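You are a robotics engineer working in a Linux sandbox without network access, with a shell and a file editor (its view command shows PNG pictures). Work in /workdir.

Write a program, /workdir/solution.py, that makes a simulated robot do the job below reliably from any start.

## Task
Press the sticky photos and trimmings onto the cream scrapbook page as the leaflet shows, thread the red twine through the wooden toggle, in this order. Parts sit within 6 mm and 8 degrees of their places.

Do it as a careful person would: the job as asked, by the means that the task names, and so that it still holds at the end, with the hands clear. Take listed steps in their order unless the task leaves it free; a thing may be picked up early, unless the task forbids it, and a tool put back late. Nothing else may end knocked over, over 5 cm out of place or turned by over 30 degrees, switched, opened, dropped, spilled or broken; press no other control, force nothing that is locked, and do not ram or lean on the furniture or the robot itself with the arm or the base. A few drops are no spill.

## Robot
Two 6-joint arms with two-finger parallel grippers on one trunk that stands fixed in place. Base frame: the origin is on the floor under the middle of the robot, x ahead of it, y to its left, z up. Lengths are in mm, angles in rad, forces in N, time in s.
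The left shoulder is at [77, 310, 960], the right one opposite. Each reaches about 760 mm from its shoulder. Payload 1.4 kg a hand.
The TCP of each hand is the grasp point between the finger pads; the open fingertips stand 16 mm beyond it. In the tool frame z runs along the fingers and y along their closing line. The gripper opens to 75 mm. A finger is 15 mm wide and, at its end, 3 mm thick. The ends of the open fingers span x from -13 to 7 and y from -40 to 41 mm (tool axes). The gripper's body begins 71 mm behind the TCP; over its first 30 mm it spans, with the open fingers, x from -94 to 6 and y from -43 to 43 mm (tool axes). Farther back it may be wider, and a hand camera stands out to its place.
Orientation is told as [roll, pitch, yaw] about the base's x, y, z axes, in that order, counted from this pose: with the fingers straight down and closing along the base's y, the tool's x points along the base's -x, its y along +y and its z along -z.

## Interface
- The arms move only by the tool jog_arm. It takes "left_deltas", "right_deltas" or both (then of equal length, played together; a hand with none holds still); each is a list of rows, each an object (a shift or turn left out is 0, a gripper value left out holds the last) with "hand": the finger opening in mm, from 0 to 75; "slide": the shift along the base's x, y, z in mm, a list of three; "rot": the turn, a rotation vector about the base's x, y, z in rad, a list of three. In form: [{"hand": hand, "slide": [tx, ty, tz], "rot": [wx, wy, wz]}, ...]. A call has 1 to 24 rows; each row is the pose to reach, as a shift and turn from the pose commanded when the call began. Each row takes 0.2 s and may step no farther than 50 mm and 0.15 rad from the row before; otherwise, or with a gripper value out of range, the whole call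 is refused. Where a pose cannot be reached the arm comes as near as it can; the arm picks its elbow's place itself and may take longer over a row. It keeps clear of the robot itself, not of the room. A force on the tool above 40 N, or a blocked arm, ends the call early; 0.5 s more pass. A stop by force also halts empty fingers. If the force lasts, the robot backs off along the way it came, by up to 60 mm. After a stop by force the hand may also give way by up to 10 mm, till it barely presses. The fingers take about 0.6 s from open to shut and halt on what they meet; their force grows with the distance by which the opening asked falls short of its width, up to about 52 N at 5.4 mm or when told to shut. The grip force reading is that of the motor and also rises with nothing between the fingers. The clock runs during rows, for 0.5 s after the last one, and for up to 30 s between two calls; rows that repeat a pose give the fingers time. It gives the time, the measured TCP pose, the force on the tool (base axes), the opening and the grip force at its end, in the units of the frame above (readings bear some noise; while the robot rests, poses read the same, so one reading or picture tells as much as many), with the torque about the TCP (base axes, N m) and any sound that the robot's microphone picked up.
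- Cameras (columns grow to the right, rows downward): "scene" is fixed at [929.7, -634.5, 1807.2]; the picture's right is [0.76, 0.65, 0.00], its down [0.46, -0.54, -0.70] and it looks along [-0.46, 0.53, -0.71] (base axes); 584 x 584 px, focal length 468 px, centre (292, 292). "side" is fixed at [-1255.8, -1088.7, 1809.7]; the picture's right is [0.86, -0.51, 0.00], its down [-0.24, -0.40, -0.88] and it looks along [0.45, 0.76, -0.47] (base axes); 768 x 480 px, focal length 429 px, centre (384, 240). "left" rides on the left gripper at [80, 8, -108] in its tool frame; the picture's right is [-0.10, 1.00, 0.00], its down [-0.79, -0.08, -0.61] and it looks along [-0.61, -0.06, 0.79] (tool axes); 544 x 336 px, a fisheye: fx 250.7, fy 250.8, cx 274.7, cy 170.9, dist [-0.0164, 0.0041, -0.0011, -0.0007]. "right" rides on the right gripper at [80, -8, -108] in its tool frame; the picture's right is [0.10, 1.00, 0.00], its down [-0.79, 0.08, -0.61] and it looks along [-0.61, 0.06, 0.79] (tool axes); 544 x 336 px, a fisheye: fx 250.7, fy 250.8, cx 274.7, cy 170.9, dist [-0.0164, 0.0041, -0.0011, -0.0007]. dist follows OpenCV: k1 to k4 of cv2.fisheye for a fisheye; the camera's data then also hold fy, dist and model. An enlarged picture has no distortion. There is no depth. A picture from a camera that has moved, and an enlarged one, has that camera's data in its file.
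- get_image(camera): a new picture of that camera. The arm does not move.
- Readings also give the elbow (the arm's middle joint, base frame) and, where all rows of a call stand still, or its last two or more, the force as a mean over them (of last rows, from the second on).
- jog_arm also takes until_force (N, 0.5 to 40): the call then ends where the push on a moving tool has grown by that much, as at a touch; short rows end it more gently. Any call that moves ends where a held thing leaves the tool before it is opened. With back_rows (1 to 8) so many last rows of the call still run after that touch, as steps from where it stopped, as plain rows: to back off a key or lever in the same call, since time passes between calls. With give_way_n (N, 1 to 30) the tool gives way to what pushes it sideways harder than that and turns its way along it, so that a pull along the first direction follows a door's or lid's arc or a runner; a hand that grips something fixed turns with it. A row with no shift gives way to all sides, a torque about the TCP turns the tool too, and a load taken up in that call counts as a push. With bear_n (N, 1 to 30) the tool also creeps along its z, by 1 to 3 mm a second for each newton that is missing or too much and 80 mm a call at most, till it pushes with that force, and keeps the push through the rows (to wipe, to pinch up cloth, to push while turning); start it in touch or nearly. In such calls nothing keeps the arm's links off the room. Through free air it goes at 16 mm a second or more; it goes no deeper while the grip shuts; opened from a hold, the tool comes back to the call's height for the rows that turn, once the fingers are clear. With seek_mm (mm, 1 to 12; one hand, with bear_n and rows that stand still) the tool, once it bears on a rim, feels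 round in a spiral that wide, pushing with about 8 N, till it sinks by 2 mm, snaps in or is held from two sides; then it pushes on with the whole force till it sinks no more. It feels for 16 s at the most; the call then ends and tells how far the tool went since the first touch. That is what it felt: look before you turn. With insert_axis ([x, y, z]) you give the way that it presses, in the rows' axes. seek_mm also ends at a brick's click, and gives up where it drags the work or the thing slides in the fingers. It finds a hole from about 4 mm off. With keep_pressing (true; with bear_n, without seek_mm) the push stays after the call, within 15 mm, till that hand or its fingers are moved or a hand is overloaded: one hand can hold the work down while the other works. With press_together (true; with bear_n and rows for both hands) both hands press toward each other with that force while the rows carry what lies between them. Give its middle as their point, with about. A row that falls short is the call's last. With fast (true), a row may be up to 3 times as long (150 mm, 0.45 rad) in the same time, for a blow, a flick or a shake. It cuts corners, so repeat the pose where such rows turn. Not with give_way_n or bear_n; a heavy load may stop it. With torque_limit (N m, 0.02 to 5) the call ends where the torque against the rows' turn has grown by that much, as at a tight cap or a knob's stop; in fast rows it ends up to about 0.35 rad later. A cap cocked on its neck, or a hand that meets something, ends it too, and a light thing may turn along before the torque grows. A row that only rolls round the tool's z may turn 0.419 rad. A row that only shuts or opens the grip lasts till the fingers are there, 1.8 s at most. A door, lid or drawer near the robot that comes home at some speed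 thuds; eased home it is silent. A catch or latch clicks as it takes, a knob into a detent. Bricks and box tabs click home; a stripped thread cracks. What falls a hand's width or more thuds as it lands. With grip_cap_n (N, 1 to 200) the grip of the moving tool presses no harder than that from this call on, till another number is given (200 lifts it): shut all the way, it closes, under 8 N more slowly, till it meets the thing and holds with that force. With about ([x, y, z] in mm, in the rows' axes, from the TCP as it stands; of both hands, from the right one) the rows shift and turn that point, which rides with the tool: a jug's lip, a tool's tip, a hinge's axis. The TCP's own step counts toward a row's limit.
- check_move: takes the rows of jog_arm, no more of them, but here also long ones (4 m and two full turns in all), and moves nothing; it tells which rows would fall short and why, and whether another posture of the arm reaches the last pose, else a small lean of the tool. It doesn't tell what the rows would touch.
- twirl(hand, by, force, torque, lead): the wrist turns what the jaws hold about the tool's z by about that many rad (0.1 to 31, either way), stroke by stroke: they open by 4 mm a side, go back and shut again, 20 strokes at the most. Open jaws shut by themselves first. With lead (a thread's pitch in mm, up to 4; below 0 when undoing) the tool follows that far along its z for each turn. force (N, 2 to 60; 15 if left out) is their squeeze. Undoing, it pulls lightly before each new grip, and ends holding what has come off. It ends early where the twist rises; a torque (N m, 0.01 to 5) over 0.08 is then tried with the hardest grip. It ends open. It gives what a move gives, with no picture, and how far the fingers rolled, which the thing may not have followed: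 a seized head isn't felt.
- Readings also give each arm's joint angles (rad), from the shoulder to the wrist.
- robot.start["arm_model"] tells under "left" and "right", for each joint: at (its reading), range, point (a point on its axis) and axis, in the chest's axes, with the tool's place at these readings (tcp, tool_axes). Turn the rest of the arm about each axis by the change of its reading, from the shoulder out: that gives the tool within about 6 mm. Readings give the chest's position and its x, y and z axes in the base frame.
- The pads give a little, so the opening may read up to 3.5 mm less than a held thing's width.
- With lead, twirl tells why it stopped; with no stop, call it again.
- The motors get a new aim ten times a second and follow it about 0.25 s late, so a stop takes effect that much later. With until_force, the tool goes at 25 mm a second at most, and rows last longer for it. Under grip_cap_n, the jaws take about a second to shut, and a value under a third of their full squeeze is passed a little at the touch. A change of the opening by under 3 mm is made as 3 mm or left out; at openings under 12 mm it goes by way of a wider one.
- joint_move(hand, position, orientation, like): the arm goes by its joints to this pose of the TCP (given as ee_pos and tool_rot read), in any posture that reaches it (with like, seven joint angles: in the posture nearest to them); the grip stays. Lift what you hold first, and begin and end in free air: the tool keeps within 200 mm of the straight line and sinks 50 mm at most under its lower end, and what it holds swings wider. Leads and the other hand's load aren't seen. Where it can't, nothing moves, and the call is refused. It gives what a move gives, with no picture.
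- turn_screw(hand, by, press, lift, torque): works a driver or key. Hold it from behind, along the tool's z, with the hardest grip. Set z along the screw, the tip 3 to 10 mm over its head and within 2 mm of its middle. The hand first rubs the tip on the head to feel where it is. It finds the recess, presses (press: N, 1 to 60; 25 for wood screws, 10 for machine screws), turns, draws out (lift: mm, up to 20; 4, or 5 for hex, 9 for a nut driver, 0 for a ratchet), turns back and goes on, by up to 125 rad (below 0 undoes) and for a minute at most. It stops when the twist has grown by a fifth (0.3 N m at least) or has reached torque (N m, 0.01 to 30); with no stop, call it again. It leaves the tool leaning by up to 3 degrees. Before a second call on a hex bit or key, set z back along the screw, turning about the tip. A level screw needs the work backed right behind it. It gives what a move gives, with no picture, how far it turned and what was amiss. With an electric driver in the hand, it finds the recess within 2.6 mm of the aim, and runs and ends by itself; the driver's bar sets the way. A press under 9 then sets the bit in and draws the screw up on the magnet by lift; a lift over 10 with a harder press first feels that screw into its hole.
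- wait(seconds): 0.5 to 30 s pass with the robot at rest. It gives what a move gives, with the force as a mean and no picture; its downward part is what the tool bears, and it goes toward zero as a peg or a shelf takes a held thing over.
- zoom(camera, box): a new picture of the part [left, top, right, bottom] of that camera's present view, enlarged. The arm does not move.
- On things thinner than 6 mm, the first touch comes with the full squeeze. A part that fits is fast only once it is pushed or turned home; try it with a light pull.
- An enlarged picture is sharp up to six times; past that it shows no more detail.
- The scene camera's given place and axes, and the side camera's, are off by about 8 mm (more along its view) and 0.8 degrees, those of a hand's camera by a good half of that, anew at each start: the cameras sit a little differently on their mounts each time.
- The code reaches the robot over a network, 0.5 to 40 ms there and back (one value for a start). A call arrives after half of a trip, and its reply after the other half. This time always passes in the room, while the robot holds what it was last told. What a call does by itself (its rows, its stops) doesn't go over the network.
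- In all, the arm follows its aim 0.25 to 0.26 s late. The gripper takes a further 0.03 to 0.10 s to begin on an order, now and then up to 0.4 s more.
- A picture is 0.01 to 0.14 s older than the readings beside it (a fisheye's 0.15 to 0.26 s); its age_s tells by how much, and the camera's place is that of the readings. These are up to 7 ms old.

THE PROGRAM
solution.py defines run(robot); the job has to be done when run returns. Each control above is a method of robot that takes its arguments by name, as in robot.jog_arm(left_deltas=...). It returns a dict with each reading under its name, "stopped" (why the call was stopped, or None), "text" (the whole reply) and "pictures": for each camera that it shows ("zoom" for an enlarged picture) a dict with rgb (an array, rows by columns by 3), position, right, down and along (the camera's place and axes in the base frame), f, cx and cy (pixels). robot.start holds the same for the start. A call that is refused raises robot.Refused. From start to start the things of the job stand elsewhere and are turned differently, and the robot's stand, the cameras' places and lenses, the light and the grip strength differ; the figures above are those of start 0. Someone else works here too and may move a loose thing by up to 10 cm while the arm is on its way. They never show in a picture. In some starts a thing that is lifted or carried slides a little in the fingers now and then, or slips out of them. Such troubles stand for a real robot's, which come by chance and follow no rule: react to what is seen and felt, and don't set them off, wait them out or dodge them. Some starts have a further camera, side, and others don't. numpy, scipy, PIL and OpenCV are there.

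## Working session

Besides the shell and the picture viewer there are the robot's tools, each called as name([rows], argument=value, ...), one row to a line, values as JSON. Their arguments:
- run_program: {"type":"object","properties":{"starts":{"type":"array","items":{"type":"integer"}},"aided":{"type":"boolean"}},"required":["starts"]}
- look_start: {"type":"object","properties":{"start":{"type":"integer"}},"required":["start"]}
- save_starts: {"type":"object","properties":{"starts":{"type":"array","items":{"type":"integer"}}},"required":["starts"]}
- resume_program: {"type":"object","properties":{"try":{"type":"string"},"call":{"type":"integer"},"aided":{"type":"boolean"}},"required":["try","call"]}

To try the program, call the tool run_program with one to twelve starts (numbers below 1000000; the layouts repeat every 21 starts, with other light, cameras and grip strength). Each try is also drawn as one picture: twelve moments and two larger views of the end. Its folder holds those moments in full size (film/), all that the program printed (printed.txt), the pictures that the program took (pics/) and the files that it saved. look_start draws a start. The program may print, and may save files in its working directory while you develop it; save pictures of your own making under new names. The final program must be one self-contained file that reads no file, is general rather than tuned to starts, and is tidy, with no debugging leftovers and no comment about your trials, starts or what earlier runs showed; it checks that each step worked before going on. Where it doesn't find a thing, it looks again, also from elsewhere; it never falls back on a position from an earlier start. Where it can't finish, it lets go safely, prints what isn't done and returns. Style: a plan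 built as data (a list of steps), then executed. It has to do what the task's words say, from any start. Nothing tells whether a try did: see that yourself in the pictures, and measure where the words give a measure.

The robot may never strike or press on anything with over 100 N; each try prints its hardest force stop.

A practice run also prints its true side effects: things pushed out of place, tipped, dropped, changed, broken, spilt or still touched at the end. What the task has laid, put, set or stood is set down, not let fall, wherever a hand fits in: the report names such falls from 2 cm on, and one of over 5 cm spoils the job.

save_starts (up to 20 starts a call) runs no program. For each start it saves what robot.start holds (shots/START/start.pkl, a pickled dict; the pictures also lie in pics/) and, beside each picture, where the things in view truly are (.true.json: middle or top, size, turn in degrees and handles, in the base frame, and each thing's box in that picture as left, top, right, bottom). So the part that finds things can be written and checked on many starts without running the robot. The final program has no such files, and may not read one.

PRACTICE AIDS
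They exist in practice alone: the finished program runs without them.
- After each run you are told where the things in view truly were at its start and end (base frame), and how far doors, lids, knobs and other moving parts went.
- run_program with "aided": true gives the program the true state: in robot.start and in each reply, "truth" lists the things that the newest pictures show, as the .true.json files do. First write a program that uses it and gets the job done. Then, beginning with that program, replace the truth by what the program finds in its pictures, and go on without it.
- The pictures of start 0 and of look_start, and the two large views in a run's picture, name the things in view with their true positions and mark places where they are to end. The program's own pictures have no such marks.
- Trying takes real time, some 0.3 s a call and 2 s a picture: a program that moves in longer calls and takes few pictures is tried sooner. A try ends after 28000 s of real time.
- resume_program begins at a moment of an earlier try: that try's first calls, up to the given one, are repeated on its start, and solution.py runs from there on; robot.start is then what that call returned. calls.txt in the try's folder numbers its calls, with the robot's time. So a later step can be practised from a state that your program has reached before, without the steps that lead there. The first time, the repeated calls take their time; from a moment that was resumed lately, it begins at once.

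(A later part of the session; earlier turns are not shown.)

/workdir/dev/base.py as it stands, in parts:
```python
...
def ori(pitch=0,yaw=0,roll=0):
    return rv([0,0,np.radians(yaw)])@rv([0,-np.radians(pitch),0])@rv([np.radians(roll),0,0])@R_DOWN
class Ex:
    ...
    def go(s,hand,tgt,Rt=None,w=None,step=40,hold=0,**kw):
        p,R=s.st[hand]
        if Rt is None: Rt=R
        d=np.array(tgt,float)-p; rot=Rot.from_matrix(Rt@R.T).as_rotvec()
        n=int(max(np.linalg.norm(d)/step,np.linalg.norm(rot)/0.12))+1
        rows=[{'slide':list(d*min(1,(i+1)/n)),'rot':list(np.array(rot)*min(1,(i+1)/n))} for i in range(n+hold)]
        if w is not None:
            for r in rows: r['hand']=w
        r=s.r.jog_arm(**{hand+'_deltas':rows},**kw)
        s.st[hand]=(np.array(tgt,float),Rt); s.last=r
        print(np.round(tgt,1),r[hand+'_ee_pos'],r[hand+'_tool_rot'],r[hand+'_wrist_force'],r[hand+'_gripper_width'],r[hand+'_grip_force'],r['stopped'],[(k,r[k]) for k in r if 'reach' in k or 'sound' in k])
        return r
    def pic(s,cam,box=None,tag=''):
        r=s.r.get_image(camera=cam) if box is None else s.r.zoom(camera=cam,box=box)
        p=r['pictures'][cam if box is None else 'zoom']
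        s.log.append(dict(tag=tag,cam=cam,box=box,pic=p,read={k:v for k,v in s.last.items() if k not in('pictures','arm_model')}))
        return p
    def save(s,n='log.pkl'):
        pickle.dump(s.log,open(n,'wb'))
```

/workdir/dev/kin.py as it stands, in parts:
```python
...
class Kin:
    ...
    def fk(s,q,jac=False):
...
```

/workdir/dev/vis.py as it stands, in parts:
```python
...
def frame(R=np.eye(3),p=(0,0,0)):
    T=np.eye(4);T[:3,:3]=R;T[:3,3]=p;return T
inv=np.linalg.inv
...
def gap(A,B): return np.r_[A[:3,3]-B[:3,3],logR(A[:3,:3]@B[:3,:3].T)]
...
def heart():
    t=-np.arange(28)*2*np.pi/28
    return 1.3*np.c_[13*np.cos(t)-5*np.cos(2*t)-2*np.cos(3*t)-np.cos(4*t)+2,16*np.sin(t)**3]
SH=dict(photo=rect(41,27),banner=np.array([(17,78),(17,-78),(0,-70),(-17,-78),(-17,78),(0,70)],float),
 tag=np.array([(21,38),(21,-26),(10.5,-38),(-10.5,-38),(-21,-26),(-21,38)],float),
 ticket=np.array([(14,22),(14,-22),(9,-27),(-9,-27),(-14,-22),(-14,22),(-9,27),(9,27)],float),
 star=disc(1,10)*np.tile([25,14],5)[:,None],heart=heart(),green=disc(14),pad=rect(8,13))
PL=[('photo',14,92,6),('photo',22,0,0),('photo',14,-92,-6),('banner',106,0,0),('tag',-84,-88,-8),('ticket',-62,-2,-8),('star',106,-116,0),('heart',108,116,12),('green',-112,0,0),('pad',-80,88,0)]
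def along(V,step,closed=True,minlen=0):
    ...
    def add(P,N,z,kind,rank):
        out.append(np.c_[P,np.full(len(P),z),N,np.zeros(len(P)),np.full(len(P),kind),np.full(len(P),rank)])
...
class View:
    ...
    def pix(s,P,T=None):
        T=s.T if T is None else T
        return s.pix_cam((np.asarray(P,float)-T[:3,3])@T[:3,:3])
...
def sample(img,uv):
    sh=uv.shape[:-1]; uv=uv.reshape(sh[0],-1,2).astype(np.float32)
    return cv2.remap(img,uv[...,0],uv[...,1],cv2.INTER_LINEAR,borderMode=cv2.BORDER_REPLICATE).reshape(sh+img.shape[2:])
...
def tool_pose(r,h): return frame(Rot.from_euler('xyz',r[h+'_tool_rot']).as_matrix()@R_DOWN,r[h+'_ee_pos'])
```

View /workdir/pics/m.png

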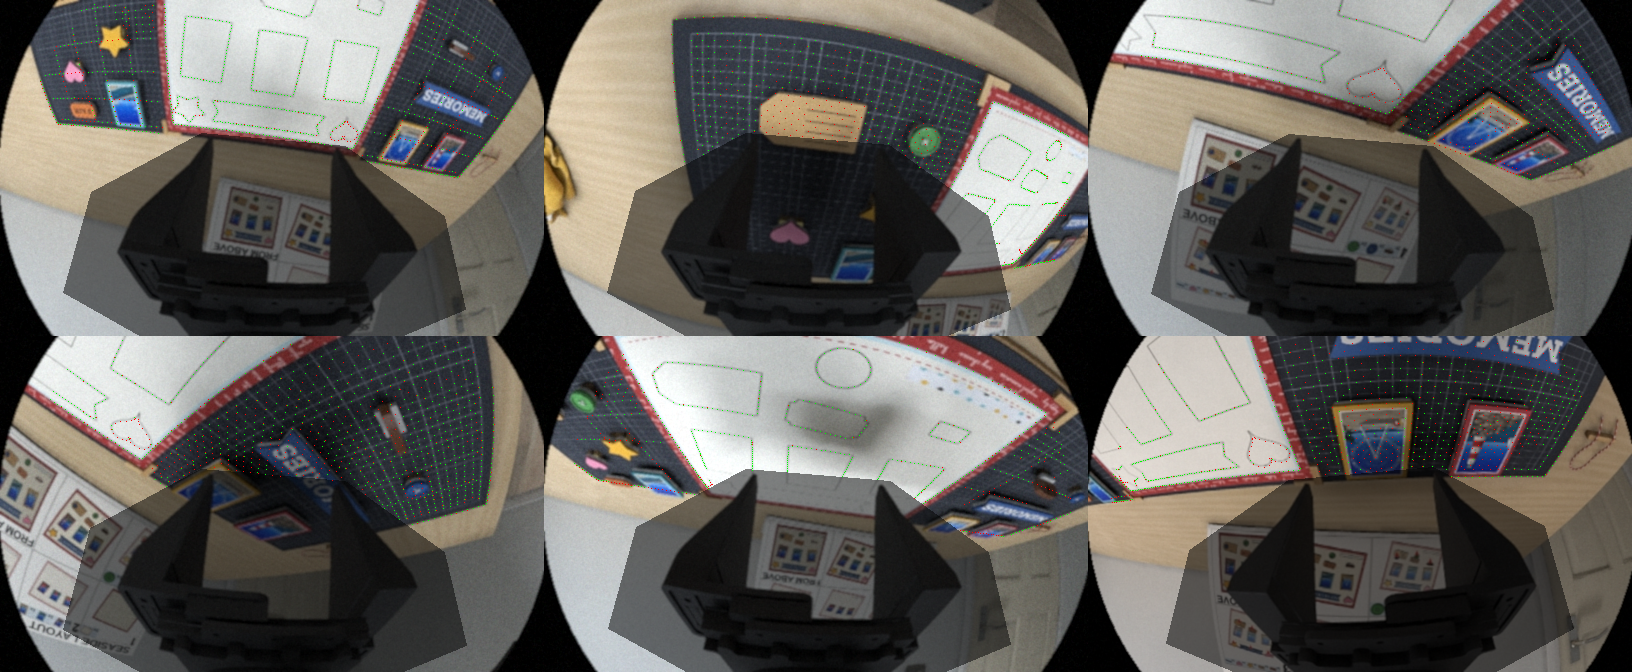

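```bash
cd /workdir; sed -i 's/t=-np.arange(28)\*2\*np.pi\/28/t=-np.arange(28)*2*np.pi\/28/' dev/vis.py; python3 - <<'EOF'
import sys;sys.path.insert(0,'dev')
from vis import *
for n,V in SH.items(): print(n,np.sum(V[:,0]*np.roll(V[:,1],-1)-V[:,1]*np.roll(V[:,0],-1))/2)
EOF
cat > dev/t2.py <<'EOF'
import sys,pickle;sys.path.insert(0,'dev')
from vis import *
from kin import Kin
np.set_printoptions(precision=1,suppress=True,linewidth=170)
res=pickle.load(open('dev/poses.pkl','rb'))
for run,D in res.items():
  s=pickle.load(open(f'shots/{run[-1]}/start.pkl','rb'))
  for h in('right','left'):
    k=Kin(s,h); d=[x for x in D if x['h']==h]
    for mode in('off','off+g','off+g+gain'):
      A=[];b=[]
      for x in d:
        q=np.array(x['q'])[k.idx]; p,R,J,P=k.fk(q,True); Tt=x['Tt']; Tc=x['Tc']
        e=gap(x['T']@inv(Tc),Tt)
        Rt=Tt[:3,:3]; c=Rt@Tc[:3,3]
        cols=[J*0.03,np.vstack([Rt,np.zeros((3,3))])*4,np.vstack([np.cross(Rt.T,-c).T,Rt])*0.008]
        if 'g' in mode.split('+'):
            lever=np.cross(p-60*R[:,2]-P,[0,0,-1]); tau=(lever*J[3:].T).sum(1)/400
            cols.append((J*tau)[:,1:5]*0.02)
        if 'gain' in mode: cols.append(J*(q-[0,1,1,1.2,1.57,0])*0.01)
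        S=np.array([1,1,1,300,300,300.])[:,None]/0.5
        A.append(np.hstack(cols)*S); b.append(e*S[:,0])
      A=np.array(A);b=np.array(b);w=np.ones(len(d))
      for it in range(6):
        AA=(A*w[:,None,None]).reshape(-1,A.shape[2]);bb=(b*w[:,None]).ravel()
        x=np.linalg.solve(AA.T@AA+np.eye(A.shape[2]),AA.T@bb); r=(b-A@x)*.5
        w=1/(1+(np.linalg.norm(r,axis=1)/3)**2)
      ok=np.linalg.norm(r,axis=1)<6
      print(run,h,mode,'rms',np.sqrt((r[ok]**2).mean(0)).round(2).tolist(),(~ok).sum(),'dq',np.degrees(x[:6]*.03),'cam',x[6:9]*4,np.degrees(x[9:12]*.008),np.degrees(x[12:16]*.02),x[16:])
EOF
python3 dev/t2.py
```

```text
photo -4428.0
banner -5032.0
tag -3066.0
ticket -1462.0
star -1028.624191511828
heart -939.3300160912192
green -608.7423940811289
pad -416.0
008_start0 right off rms [0.71, 1.6, 0.54, 1.56, 1.12, 0.64] 2 dq [ 0.6  0.  -0.  -0.1  1.1 -2.6] cam [ 4.6 -0.1 -6.3] [-0.1 -0.5 -0.2] [] []
008_start0 right off+g rms [1.04, 1.61, 0.71, 1.71, 0.71, 0.67] 1 dq [ 0.6 -0.6 -0.4  0.3  1.2 -2.6] cam [ 4.4 -0.2 -4.1] [-0.1 -0.4 -0.2] [ 0.3  0.8  1.6 -0.5] []
008_start0 right off+g+gain rms [0.82, 0.99, 0.69, 1.81, 0.67, 0.91] 1 dq [ 0.8 -0.3 -0.6  0.2  1.3 -2.6] cam [ 4.8 -0.6 -4.3] [-0.1 -0.2 -0.2] [ 0.1  0.7  1.5 -0.1] [-0.8  0.3  0.1 -0.1  0.  -0.1]
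008_start0 left off rms [0.94, 0.89, 1.29, 1.39, 1.08, 0.8] 0 dq [-0.4  0.1  0.  -0.1 -0.7  1.6] cam [ 4.7 -5.5 -3.1] [-0.3 -0.8  0.1] [] []
008_start0 left off+g rms [0.79, 0.85, 1.23, 1.12, 1.0, 0.83] 0 dq [-0.3 -1.3  0.6 -0.5 -0.5  1.7] cam [ 3.8 -5.4 -2.1] [-0.2 -0.5  0.1] [ 0.7  0.2  0.7 -1.2] []
008_start0 left off+g+gain rms [0.68, 0.67, 0.92, 0.95, 0.56, 0.67] 1 dq [-0.2 -0.3  0.6 -0.8 -0.5  1.7] cam [ 3.9 -5.4 -3. ] [-0.2 -0.4  0.1] [-0.1  0.7  0.5 -0.9] [-0.4  1.1 -0.   0.   0.2 -0.4]
008_start2 right off rms [1.12, 1.45, 0.78, 1.54, 1.16, 0.72] 1 dq [ 0.  -0.   0.3 -0.2  0.3  1. ] cam [-0.1  1.1 -3. ] [ 0.1 -0.4  0. ] [] []
008_start2 right off+g rms [1.04, 1.5, 0.81, 1.66, 0.94, 0.72] 0 dq [ 0.  -0.4 -0.7  0.   0.3  1. ] cam [-0.1  1.1 -1.5] [ 0.1 -0.3  0. ] [0.1 1.7 0.8 0.9] []
008_start2 right off+g+gain rms [0.89, 0.99, 0.79, 1.62, 0.93, 0.91] 0 dq [ 0.1 -0.8 -0.6  0.   0.3  1. ] cam [ 0.3  1.3 -1.7] [ 0.1 -0.3  0. ] [0.6 1.4 0.5 1.4] [-0.8 -0.2  0.1 -0.1  0.1 -0.2]
008_start2 left off rms [1.1, 1.05, 1.24, 1.12, 0.93, 0.68] 1 dq [-0.7  0.6 -0.3 -0.2 -1.2  2.1] cam [ 8.1  0.7 -1.4] [-0.7 -0.2 -0.2] [] []
008_start2 left off+g rms [0.7, 0.87, 1.06, 0.69, 0.61, 0.7] 1 dq [-0.6 -0.4 -0.5 -0.7 -1.   2.2] cam [ 6.9  0.3 -0.4] [-0.6 -0.  -0.2] [ 0.2  2.1  0.8 -1.3] []
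008_start2 left off+g+gain rms [0.67, 0.73, 1.0, 0.69, 0.51, 0.62] 1 dq [-0.5 -0.5 -1.1 -0.4 -1.   2.3] cam [7.4 0.4 0.1] [-0.6  0.  -0.2] [ 0.4  2.6  1.  -1.1] [-0.3  0.1  0.5 -0.  -0.1 -0.3]
```

```bash
cd /workdir; sed -i "s/('heart',108,116,12)/('heart',106,116,12)/" dev/vis.py; cat > dev/t3.py <<'EOF'
import sys,pickle;sys.path.insert(0,'dev')
from vis import *
np.set_printoptions(precision=2,suppress=True,linewidth=170)
def rays(v,uv):
    d=np.c_[(uv[:,0]-v.pic['cx'])/v.f,(uv[:,1]-v.pic['cy'])/v.f,np.ones(len(uv))]; return d/np.linalg.norm(d,axis=1)[:,None]
ims=[]
for run in('008_start0','008_start2'):
    L=[l for l in pickle.load(open(f'runs/{run}/log.pkl','rb')) if l['tag']=='fing']
    for h in('right','left'):
        A=[];b=[];vs=[]
        for l in [l for l in L if l['cam']==h][:2]:
            v=View(l['pic']); Tc=inv(tool_pose(l['read'],h))@v.told; w=l['read'][h+'_gripper_width']
            g=cv2.GaussianBlur(v.rgb[...,1].astype(np.float32),(0,0),1)
            for s in(1,-1):
                u=v.pix(np.array([0,s*(w/2+1),16.]),Tc).astype(int)
                x0=max(0,u[0]-60); sub=g[u[1]-60:u[1]+60,x0:u[0]+60]
                thr=(np.percentile(sub,80)+np.percentile(sub,3))/2
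                m=cv2.morphologyEx((sub<thr).astype(np.uint8),cv2.MORPH_OPEN,cv2.getStructuringElement(cv2.MORPH_ELLIPSE,(7,7)))
                n,lab,st,_=cv2.connectedComponentsWithStats(m); m=lab==1+st[1:,4].argmax()
                r=np.where(m.any(1))[0][0]; c=np.where(m[r+2])[0].mean()
                d=Tc[:3,:3]@rays(v,np.array([[c+x0,r-.5+u[1]-60]]))[0]
                Pm=np.eye(3)-np.outer(d,d)
                # unknown: apex relative to camera (3) and half gap extra
                A.append(np.c_[Pm,Pm@[0,s,0]]); b.append(-Pm@[0,s*w/2,0])
            vs.append((v,Tc,w))
        A=np.vstack(A);b=np.hstack(b); x=np.linalg.lstsq(A,b,rcond=None)[0]
        x2=np.linalg.lstsq(A[:,:3],b-A[:,3]*1.0,rcond=None)[0]
        print(run,h,'apex in told tool',x[:3]+Tc[:3,3],x[3],np.abs(A@x-b).max(),'| fixed',x2+Tc[:3,3],[q[2] for q in vs])
        if h=='right':
          v,Tc,w=vs[0]; Tc=Tc.copy(); Tc[:3,3]=-x2+[0,0,16]
          for s in(1,-1):
            X,Z=np.meshgrid(np.arange(-30,15,.1),np.arange(-25,22,.1))
            im=sample(v.rgb,v.pix(np.stack([X,0*X+s*w/2,Z],-1),Tc)); im=np.clip(im*3.,0,255).astype(np.uint8)
            im[::50,:,0]=255; im[:,::50,0]=255; ims.append(im)
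cv2.imwrite('pics/m.png',np.hstack(ims)[...,::-1])
EOF
python3 dev/t3.py
```

```text
008_start0 right apex in told tool [ 2.69  0.26 21.32] 1.7636211496898209 0.18329892629606537 | fixed [ 4.49  0.08 18.33] [75.0, 39.9]
008_start0 left apex in told tool [ 4.31  6.57 18.34] 1.432724900811681 0.2707780585262758 | fixed [ 5.31  6.6  16.67] [75.0, 39.9]
008_start2 right apex in told tool [ 6.87 -1.21 16.85] 1.6365496578331633 0.28487298836460595 | fixed [ 8.29 -1.34 14.44] [75.0, 40.0]
008_start2 left apex in told tool [ 0.31 -0.61 15.34] 1.9044582326113206 0.3930801321863413 | fixed [ 2.52 -0.36 11.96] [75.0, 40.0]
```

View /workdir/pics/m.png

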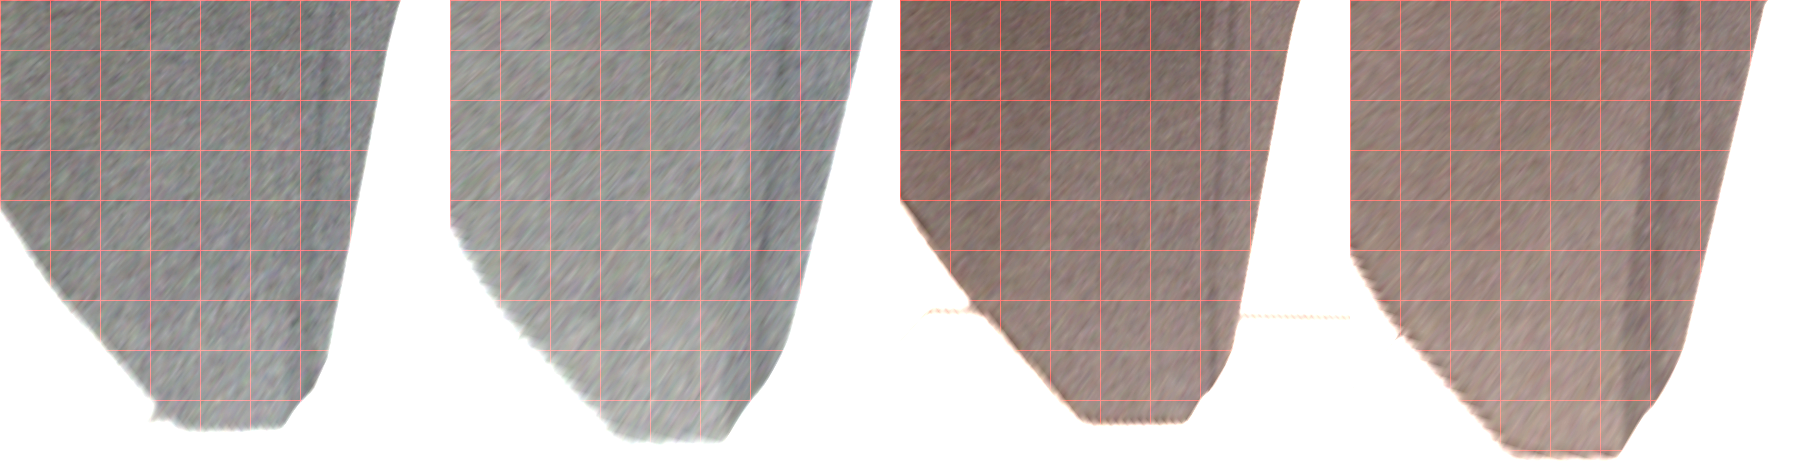

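```bash
cd /workdir; cat > dev/t4.py <<'EOF'
import sys,pickle;sys.path.insert(0,'dev')
from vis import *
from kin import Kin,tool_R
exec(open('dev/base.py').read())
np.set_printoptions(precision=1,suppress=True,linewidth=170)
for run,page in(('008_start0',(495,-120,756)),('008_start2',(445,-120,756))):
  s=pickle.load(open(f'shots/{run[-1]}/start.pkl','rb'))
  L=[l for l in pickle.load(open(f'runs/{run}/log.pkl','rb')) if l['box'] is None]
  for h in('right','left'):
    k=Kin(s,h); prev=None; O=[];D=[];Tau=[]
    for l in L:
        if l['cam']!=h: continue
        x,y,z,yaw,pt=map(float,l['tag'].split()); R=ori(pt,yaw); p=np.add(page,[x,y,z])-16*R[:,2]
        r=l['read']; q=np.array(r[h+'_joint angles'])[k.idx]; pp,RR,J,_=k.fk(q,True)
        Tm=tool_pose(r,h); e=gap(frame(R,p),Tm); o=np.linalg.solve(J,e)
        Jm=J.copy(); Jm[:3]/=1000; tau=-Jm.T@np.r_[r[h+'_wrist_force'],r[h+'_torque']]
        if prev is not None:
            d=np.linalg.solve(J,gap(frame(R,p),prev))
            O.append(o);D.append(d);Tau.append(tau)
            if run[-1]=='0' and h=='right': print(o*1000,np.sign(d)*(abs(d)>.02),tau,gap(frame(RR,pp),Tm)[:3])
        prev=frame(R,p)
    O,D,Tau=map(np.array,(O,D,Tau))
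    for nm,sg in(('+',1),('-',-1)):
        print(run,h,nm,np.array([np.median(O[sg*D[:,j]>.03,j]) for j in range(6)])*1000,np.array([np.std(O[sg*D[:,j]>.03,j]) for j in range(6)])*1000)
    print(' K',np.array([np.polyfit(O[:,j],Tau[:,j],1)[0] for j in range(6)]))
EOF
python3 dev/t4.py
```

```text
[-1.   9.6 -4.5 -2.3 -9.  -5. ] [-1.  1. -1.  1. -1. -1.] [-0.2 -0.5 -0.7 -0.6  0.   0. ] [ 0.  -0.2  0.1]
[ -1.3 -22.9   6.4  -3.1   6.2   2.5] [ 1. -1.  1. -1.  1.  1.] [ 0.1 -0.   0.8  0.9 -0.  -0. ] [0.4 0.4 0.1]
[ -1.4 -13.7   2.8   4.8  -7.8  -6.5] [-1. -1.  1.  1. -1. -1.] [-0.1  0.2  0.8  0.7  0.  -0.1] [ 0.3  0.4 -0.5]
[ -1.2  19.9 -14.1  10.    7.1  -7.7] [-1.  1. -1.  1.  0. -1.] [-0.5  0.9  0.7  0.3  0.2 -0.1] [ 0.2  0.1 -0.1]
[ -0.2 -16.7 -16.2   6.7  -8.1  -9.9] [-1.  1. -1.  1. -1. -1.] [-0.1  0.4  0.6  0.5  0.   0. ] [ 0.2  0.3 -0.2]
[ -2.1 -21.5  14.1 -10.7   0.7  -2.1] [-0. -1.  1. -1.  0. -0.] [-0.4  0.6  1.2  0.9  0.1 -0. ] [-0.  -0.2 -0.8]
[  0.5  18.9 -20.9  11.2  -5.1  -1.7] [-1.  1. -1.  1. -1. -1.] [-0.5 -0.3 -0.7 -0.7  0.2 -0.1] [0.2 0.2 0.1]
[ -2.4 -16.    3.6  -2.5   8.1  -9.4] [-1. -1.  1. -1.  1. -1.] [ 0.3  0.1  0.4  0.3 -0.1  0.1] [0.3 0.  0.3]
[  4.6 -12.3   3.4  -2.9   3.8  -5.8] [ 1. -1.  1. -1.  0. -1.] [ 0.3  0.3  0.5  0.3 -0.1  0. ] [ 0.3 -0.1 -0. ]
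[  3.1 -17.1  13.3 -11.4   3.9  -5.6] [-0. -1.  1. -1.  0. -1.] [-0.2  0.3  0.6  0.4  0.1  0.1] [-0.4  0.4 -0.5]
[  1.3  12.4 -11.3   7.7   9.   11.7] [ 1.  1. -1.  1.  0.  1.] [ 0.   0.2 -0.2 -0.3 -0.  -0. ] [-0.4 -0.  -0.5]
[  3.2  12.7  -7.1 -10.6  -5.8   6.1] [ 1.  1. -1. -1. -0.  1.] [ 0.2  0.1 -0.4 -0.4 -0.1 -0. ] [-0.1  0.4 -0.2]
[ 3.3 14.  -7.   6.9  5.4  7.3] [ 1.  1. -1.  1.  1.  1.] [-0.2  0.4  0.6  0.6  0.1 -0. ] [ 0.1 -0.2 -0.4]
[  2.5 -13.7  -7.2   5.1  -4.9  -4.2] [ 1. -0.  0.  1. -1. -1.] [-0.  -0.2 -0.2 -0.2  0.  -0. ] [-0.2  0.3 -0.2]
[  2.  -21.1  11.5 -14.4  -6.9  -7.1] [ 1. -0.  1. -1. -1. -1.] [-0.1  0.  -0.  -0.  -0.  -0. ] [-0.4  0.6 -0.1]
[ -0.1 -18.7  15.2  -9.7   9.8  10.3] [-1. -1.  1. -1.  1.  1.] [-0.1 -0.1  0.2  0.2  0.  -0. ] [-0.3  0.2 -0.3]
[  3.1 -16.6  15.7 -19.4  12.1   1. ] [ 1. -1.  1. -1.  1. -0.] [-0.3  0.5  0.7  0.4  0.1 -0.1] [-0.2 -0.2 -0.5]
[ -1.3  15.1 -14.9  11.3  -6.2   9.2] [-1.  1. -1.  1. -1.  1.] [-0.2 -0.  -0.3 -0.2  0.1  0. ] [-0.2  0.3 -0.5]
[ -5.6 -14.5   5.7  -6.8  -6.2  -0.4] [-0. -1.  1. -1. -0.  1.] [ 0.   0.3  0.5  0.3  0.1 -0. ] [0.4 0.3 0.1]
[  4.   17.6 -17.6  11.1   0.   -2.9] [ 1.  1. -1.  1. -0. -1.] [ 0.  -0.2 -0.4 -0.3  0.  -0. ] [-0.1  0.4 -0.6]
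[  0.9  28.1 -34.1  23.4   1.9  10. ] [ 1.  1. -1.  1.  0.  1.] [-0.2 -0.4 -0.7 -0.6  0.1  0. ] [-0.5  0.4 -0.3]
[  1.1  17.4 -19.    9.2   0.8   8.1] [0. 0. 0. 0. 0. 0.] [ 0.2 -0.2 -0.6 -0.6 -0.1  0.1] [ 0.  -0.   0.1]
[  0.   18.6 -20.9  11.8   0.1   4. ] [0. 0. 0. 0. 0. 0.] [ 0.1 -0.1 -0.6 -0.6 -0.1  0. ] [-0.4  0.4  0.1]
008_start0 right + [ 2.5 14.6  6.4  8.8  8.   8.3] [ 1.7 11.1  5.2  5.1  2.7  3.9]
008_start0 right - [ -1.1 -16.3 -14.5  -9.7  -6.9  -5.8] [0.9 2.7 8.1 5.4 1.4 2.4]
 K [  9.2  -6.4  29.6 -21.1  -0.1   0.7]
008_start0 left + [ 3.5 15.3  5.3  7.2  8.2  5.7] [ 1.3  6.7  6.3 10.3  2.   2. ]
008_start0 left - [ -2.  -18.2 -15.3  -2.4  -4.8  -6.8] [ 0.8  2.9 13.2  5.6  2.8  2.1]
 K [ 8.6 -4.4 -4.2 -0.6  0.9  3.3]
008_start2 right + [ 2.2  8.5 11.  -0.9  8.4  5. ] [ 3.  13.   6.5  8.7  1.7  2.7]
008_start2 right - [ -4.1 -17.8  -4.   -7.   -8.9  -6.4] [ 1.6  6.4 24.8 10.1  0.3  2.2]
 K [ -6.4  -4.7   9.6 -17.4  -1.1   2.5]
008_start2 left + [ 4.1 18.4  6.9 11.5  7.4  6.4] [2.2 9.1 8.5 8.5 2.6 3. ]
008_start2 left - [ -1.9 -15.5 -17.3  -6.   -8.3  -8.8] [ 4.7  4.3 18.3  6.6  1.6  4.3]
 K [ 12.8  -9.4  18.  -22.1  -2.    4.9]
```

```bash
cd /workdir; cat > dev/e3.py <<'EOF'
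QUIET=1
def run(robot):
    e=Ex(robot); s=robot.start
    T={t['name']:t for t in s['truth']}
    page=np.array(T['wooden toggle']['centre'])+[75,-220,-16]
    h='right'; out=[]
    P=page+[-20,-30,60]
    def rec(tag,r):
        out.append((tag,e.st[h][0].copy(),{k:v for k,v in r.items() if k not in('pictures','truth')}))
    rec('a',e.go(h,P,ori(10),w=0,hold=2))
    for i in range(3): rec('w',robot.wait(seconds=1))
    for ax in (0,2,1):
        for d in (1,2,3,4,5,6,5,4,3,2,1,0,-1,-2,-3,-4,-5,-6,-3,0):
            p=P.copy(); p[ax]+=d*1.5; rec(f'ax{ax}',e.go(h,p))
    rec('low',e.go(h,page+[-20,-30,35]))
    r=robot.jog_arm(right_deltas=[{'slide':[0,0,-3.*(i+1)]} for i in range(14)],until_force=4); rec('touch',r); print(r['text'])
    e.pic(h,tag='touch')
    for i in range(2): rec('zero',robot.jog_arm(right_deltas=[{'slide':[0,0,0]}]*3))
    for i in range(6): rec('down2',robot.jog_arm(right_deltas=[{'slide':[0,0,-2]}]*3))
    e.pic(h,tag='pressed')
    for i in range(10): rec('up2',robot.jog_arm(right_deltas=[{'slide':[0,0,2]}]*3))
    r=robot.jog_arm(right_deltas=[{'slide':[0,0,0]}]*10,bear_n=15); rec('bear',r); print(r['text'])
    rec('zero',robot.jog_arm(right_deltas=[{'slide':[0,0,0]}]*3))
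    rec('up',robot.jog_arm(right_deltas=[{'slide':[0,0,30]}]*3))
    print(robot.check_move(right_deltas=[{'slide':[0,0,30]}])['text'])
    pickle.dump(out,open('out.pkl','wb')); e.save()
EOF
sed -i 's/^        print(np.round(tgt/        if QUIET<1: print(np.round(tgt/' dev/base.py; cat dev/kin.py dev/base.py dev/e3.py > solution.py
```

```text
(no output)
```

run_program(starts=[0], aided=true)

```text
start 0: the program ran to its end; ended at 79 s after 90 calls; force stops 0; side effects: none; picture: runs/009_start0/film.png
truly, at the start (base frame, mm): big wheel photo middle [595.0, 95.0, 766.0], turned -90.0 degrees; pier photo middle [595.0, -335.0, 766.0], turned -90.0 degrees; lighthouse photo middle [595.0, 190.0, 766.0], turned -90.0 degrees; title banner middle [500.0, 150.0, 766.0], turned -90.0 degrees; journaling tag middle [405.0, -420.0, 766.0], turned -90.0 degrees; fair ticket middle [610.0, -430.0, 766.0], turned -90.0 degrees; pink heart middle [534.0, -425.0, 766.0], turned -90.0 degrees; yellow star middle [493.0, -335.0, 766.0], turned -90.0 degrees; stitched green button middle [405.0, -325.0, 766.0], turned -90.0 degrees; stitched blue button middle [420.0, 190.0, 766.0], turned -90.0 degrees; wooden toggle middle [420.0, 100.0, 772.0], turned -90.0 degrees; red twine middle [612.0, 362.0, 745.0]
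truly, at the end (base frame, mm): big wheel photo middle [595.0, 95.0, 766.0], turned -90.0 degrees; pier photo middle [595.0, -335.0, 766.0], turned -90.0 degrees; lighthouse photo middle [595.0, 190.0, 766.0], turned -90.0 degrees; title banner middle [500.0, 150.0, 766.0], turned -90.0 degrees; journaling tag middle [405.0, -420.0, 766.0], turned -90.0 degrees; fair ticket middle [610.0, -430.0, 766.0], turned -90.0 degrees; pink heart middle [534.0, -425.0, 766.0], turned -90.0 degrees; yellow star middle [493.0, -335.0, 766.0], turned -90.0 degrees; stitched green button middle [405.0, -325.0, 766.0], turned -90.0 degrees; stitched blue button middle [420.0, 190.0, 766.0], turned -90.0 degrees; wooden toggle middle [420.0, 100.0, 772.0], turned -90.0 degrees; red twine middle [612.0, 362.0, 745.0]; scrapbook page middle [495.0, -120.0, 755.0], turned -90.0 degrees; black project board middle [495.0, -120.0, 751.0], turned -90.0 degrees; page leaflet middle [889.0, 4.0, 873.0], turned -99.0 degrees
t: 54.0
left_ee_pos: [268.5, 455.3, 964.0]
left_tool_rot: [0.011, 0.009, 0.003]
left_wrist_force: [0.0, -0.3, -0.2]
left_torque: [0.01, 0.03, -0.03]
left_gripper_width: 75.0
left_grip_force: 0.0
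left_joint angles: [-0.545, 0.098, 0.0, 1.787, 1.258, 1.583, -0.541]
left_elbow: [98.9, 324.1, 1223.1]
right_ee_pos: [478.9, -148.7, 772.6]
right_tool_rot: [0.011, -0.187, 0.002]
right_wrist_force: [0.3, -0.1, 1.5]
right_torque: [0.03, -0.03, 0.01]
right_gripper_width: 0.0
right_grip_force: 38.2
right_joint angles: [0.333, 0.855, 0.0, 1.436, 0.67, 1.621, 0.326]
right_elbow: [267.0, -228.0, 1133.1]
right joints allow a turn about the tool's z of: [1.745, -2.443]
chest position: [-0.1, 0.0, 959.8]
chest axes: [[1.0, 0.0, 0.0], [0.0, 1.0, 0.0], [0.0, 0.0, 1.0]]
stopped in row 12 (right hand): the force on the tool changed by as much as was asked; the commanded pose now lies on the row's line, as far along as the tool got
t: 76.5
left_ee_pos: [268.5, 455.4, 964.0]
left_tool_rot: [0.011, 0.009, 0.003]
left_wrist_force: [0.9, 0.1, 0.2]
left_mean force: [0.05, 0.02, 0.0]
left_torque: [-0.01, 0.01, 0.01]
left_gripper_width: 75.0
left_grip_force: 0.0
left_joint angles: [-0.545, 0.098, 0.0, 1.787, 1.258, 1.583, -0.541]
left_elbow: [98.9, 324.1, 1223.1]
right_ee_pos: [479.4, -149.5, 770.5]
right_tool_rot: [0.003, -0.169, 0.002]
right_wrist_force: [-4.7, -1.2, 12.2]
right_mean force: [-4.2, -1.31, 7.36]
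right_torque: [-0.02, 0.08, -0.05]
right_gripper_width: 0.0
right_grip_force: 38.9
right_joint angles: [0.332, 0.878, 0.0, 1.401, 0.702, 1.621, 0.325]
right_elbow: [271.0, -226.9, 1129.1]
right joints allow a turn about the tool's z of: [1.745, -2.443]
chest position: [-0.3, 0.0, 959.8]
chest axes: [[1.0, 0.0, 0.0003], [0.0, 1.0, 0.0], [-0.0003, 0.0, 1.0]]
every row is in reach
```

```bash
cd /workdir; d=$(ls -d runs/*|tail -1); python3 - <<EOF
import pickle,numpy as np
np.set_printoptions(precision=1,suppress=True,linewidth=170)
O=pickle.load(open('$d/out.pkl','rb'))
P=O[0][1]
for ax in (0,2,1):
    print(ax,[(round(float(c[ax]-P[ax]),1),round(float(r['right_ee_pos'][ax]-P[ax]),1)) for t,c,r in O if t==f'ax{ax}'])
for t,c,r in O:
    if not t.startswith('ax'): print(t,r['right_ee_pos'],r['right_tool_rot'],r['right_wrist_force'],r['right_joint angles'][1:5])
EOF
```

```text
0 [(1.5, 1.0), (3.0, 2.5), (4.5, 3.9), (6.0, 5.6), (7.5, 7.2), (9.0, 8.0), (7.5, 8.0), (6.0, 8.0), (4.5, 5.0), (3.0, 3.4), (1.5, 0.6), (0.0, -1.1), (-1.5, -2.8), (-3.0, -3.8), (-4.5, -5.7), (-6.0, -7.4), (-7.5, -9.4), (-9.0, -10.6), (-4.5, -8.8), (0.0, -1.9)]
2 [(1.5, 2.5), (3.0, 3.4), (4.5, 3.6), (6.0, 5.9), (7.5, 6.0), (9.0, 6.5), (7.5, 6.5), (6.0, 6.5), (4.5, 6.3), (3.0, 6.3), (1.5, 6.0), (0.0, 6.0), (-1.5, 4.7), (-3.0, 4.3), (-4.5, 3.2), (-6.0, 1.9), (-7.5, 0.9), (-9.0, -1.0), (-4.5, -0.9), (0.0, -0.5)]
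1 [(1.5, 1.8), (3.0, 2.6), (4.5, 4.1), (6.0, 5.1), (7.5, 7.1), (9.0, 8.4), (7.5, 8.0), (6.0, 7.3), (4.5, 6.6), (3.0, 6.0), (1.5, 5.2), (0.0, 3.7), (-1.5, 2.3), (-3.0, 0.2), (-4.5, -0.7), (-6.0, -3.6), (-7.5, -5.2), (-9.0, -6.4), (-4.5, -5.1), (0.0, -1.9)]
a [473.5, -151.6, 819.2] [0.008, -0.178, 0.003] [-1.1, -0.5, 0.0] [0.763, 0.0, 1.401, 0.805]
w [473.6, -151.6, 819.2] [0.008, -0.178, 0.003] [-1.1, -1.0, -0.6] [0.763, 0.0, 1.401, 0.805]
w [473.7, -151.5, 819.2] [0.009, -0.18, 0.004] [-1.4, -1.5, 0.7] [0.763, 0.0, 1.4, 0.806]
w [473.7, -151.5, 819.2] [0.009, -0.18, 0.004] [-0.9, -0.2, 0.1] [0.764, 0.0, 1.4, 0.806]
low [479.2, -148.4, 800.2] [0.012, -0.194, 0.002] [0.4, -0.4, 0.9] [0.801, 0.0, 1.412, 0.74]
touch [478.9, -148.7, 772.6] [0.011, -0.187, 0.002] [0.3, -0.1, 1.5] [0.855, 0.0, 1.436, 0.67]
zero [478.9, -148.7, 772.6] [0.011, -0.187, 0.002] [0.2, -0.5, 0.3] [0.855, 0.0, 1.436, 0.67]
zero [478.9, -148.7, 772.6] [0.011, -0.187, 0.002] [-0.8, -1.2, 0.1] [0.855, 0.0, 1.436, 0.67]
down2 [479.0, -148.9, 772.4] [0.011, -0.187, 0.002] [-0.1, -0.5, 1.5] [0.855, 0.0, 1.436, 0.67]
down2 [479.0, -148.9, 772.4] [0.011, -0.187, 0.002] [-0.4, -0.7, 1.7] [0.855, 0.0, 1.436, 0.67]
down2 [478.9, -148.6, 772.2] [0.011, -0.187, 0.002] [-0.3, 0.6, 1.5] [0.855, 0.0, 1.436, 0.67]
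down2 [479.0, -148.8, 772.1] [0.011, -0.187, 0.002] [-1.5, 0.0, 3.4] [0.855, 0.0, 1.436, 0.67]
down2 [478.8, -148.9, 772.1] [0.011, -0.187, 0.002] [0.2, -1.0, 3.5] [0.855, 0.0, 1.436, 0.668]
down2 [478.9, -149.0, 771.9] [0.011, -0.187, 0.002] [-1.0, -1.2, 4.9] [0.855, 0.0, 1.436, 0.668]
up2 [478.7, -148.6, 772.0] [0.01, -0.188, 0.002] [-0.3, 0.3, 4.1] [0.855, 0.0, 1.436, 0.668]
up2 [478.8, -148.7, 772.1] [0.01, -0.188, 0.002] [-0.6, -0.2, 3.3] [0.855, 0.0, 1.436, 0.668]
up2 [478.8, -148.7, 772.3] [0.01, -0.188, 0.002] [-0.1, -1.3, 2.6] [0.855, 0.0, 1.436, 0.668]
up2 [478.8, -148.7, 772.4] [0.01, -0.188, 0.002] [-0.3, -0.4, 1.9] [0.855, 0.0, 1.436, 0.67]
up2 [478.9, -148.7, 772.5] [0.01, -0.188, 0.002] [-0.4, -0.2, 1.5] [0.855, 0.0, 1.436, 0.67]
up2 [478.7, -148.8, 772.9] [0.01, -0.188, 0.002] [0.1, -1.0, -0.3] [0.855, 0.0, 1.436, 0.67]
up2 [478.7, -148.8, 773.0] [0.01, -0.188, 0.002] [-0.5, -0.5, -1.0] [0.853, 0.0, 1.435, 0.67]
up2 [478.1, -148.9, 773.0] [0.009, -0.183, 0.002] [0.2, 0.3, -0.1] [0.853, 0.0, 1.435, 0.675]
up2 [477.1, -149.2, 773.0] [0.007, -0.18, 0.002] [-0.2, -0.5, 0.0] [0.853, 0.0, 1.435, 0.681]
up2 [475.8, -149.5, 773.3] [0.007, -0.175, 0.003] [-1.0, 0.1, -0.5] [0.853, 0.0, 1.435, 0.686]
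bear [479.4, -149.5, 770.5] [0.003, -0.169, 0.002] [-4.7, -1.2, 12.2] [0.878, 0.0, 1.401, 0.702]
zero [479.5, -149.5, 770.5] [0.003, -0.169, 0.002] [-3.1, -1.4, 10.9] [0.878, 0.0, 1.401, 0.702]
up [479.5, -149.4, 772.5] [0.003, -0.169, 0.002] [-1.9, -0.4, 0.6] [0.874, 0.0, 1.4, 0.707]
```

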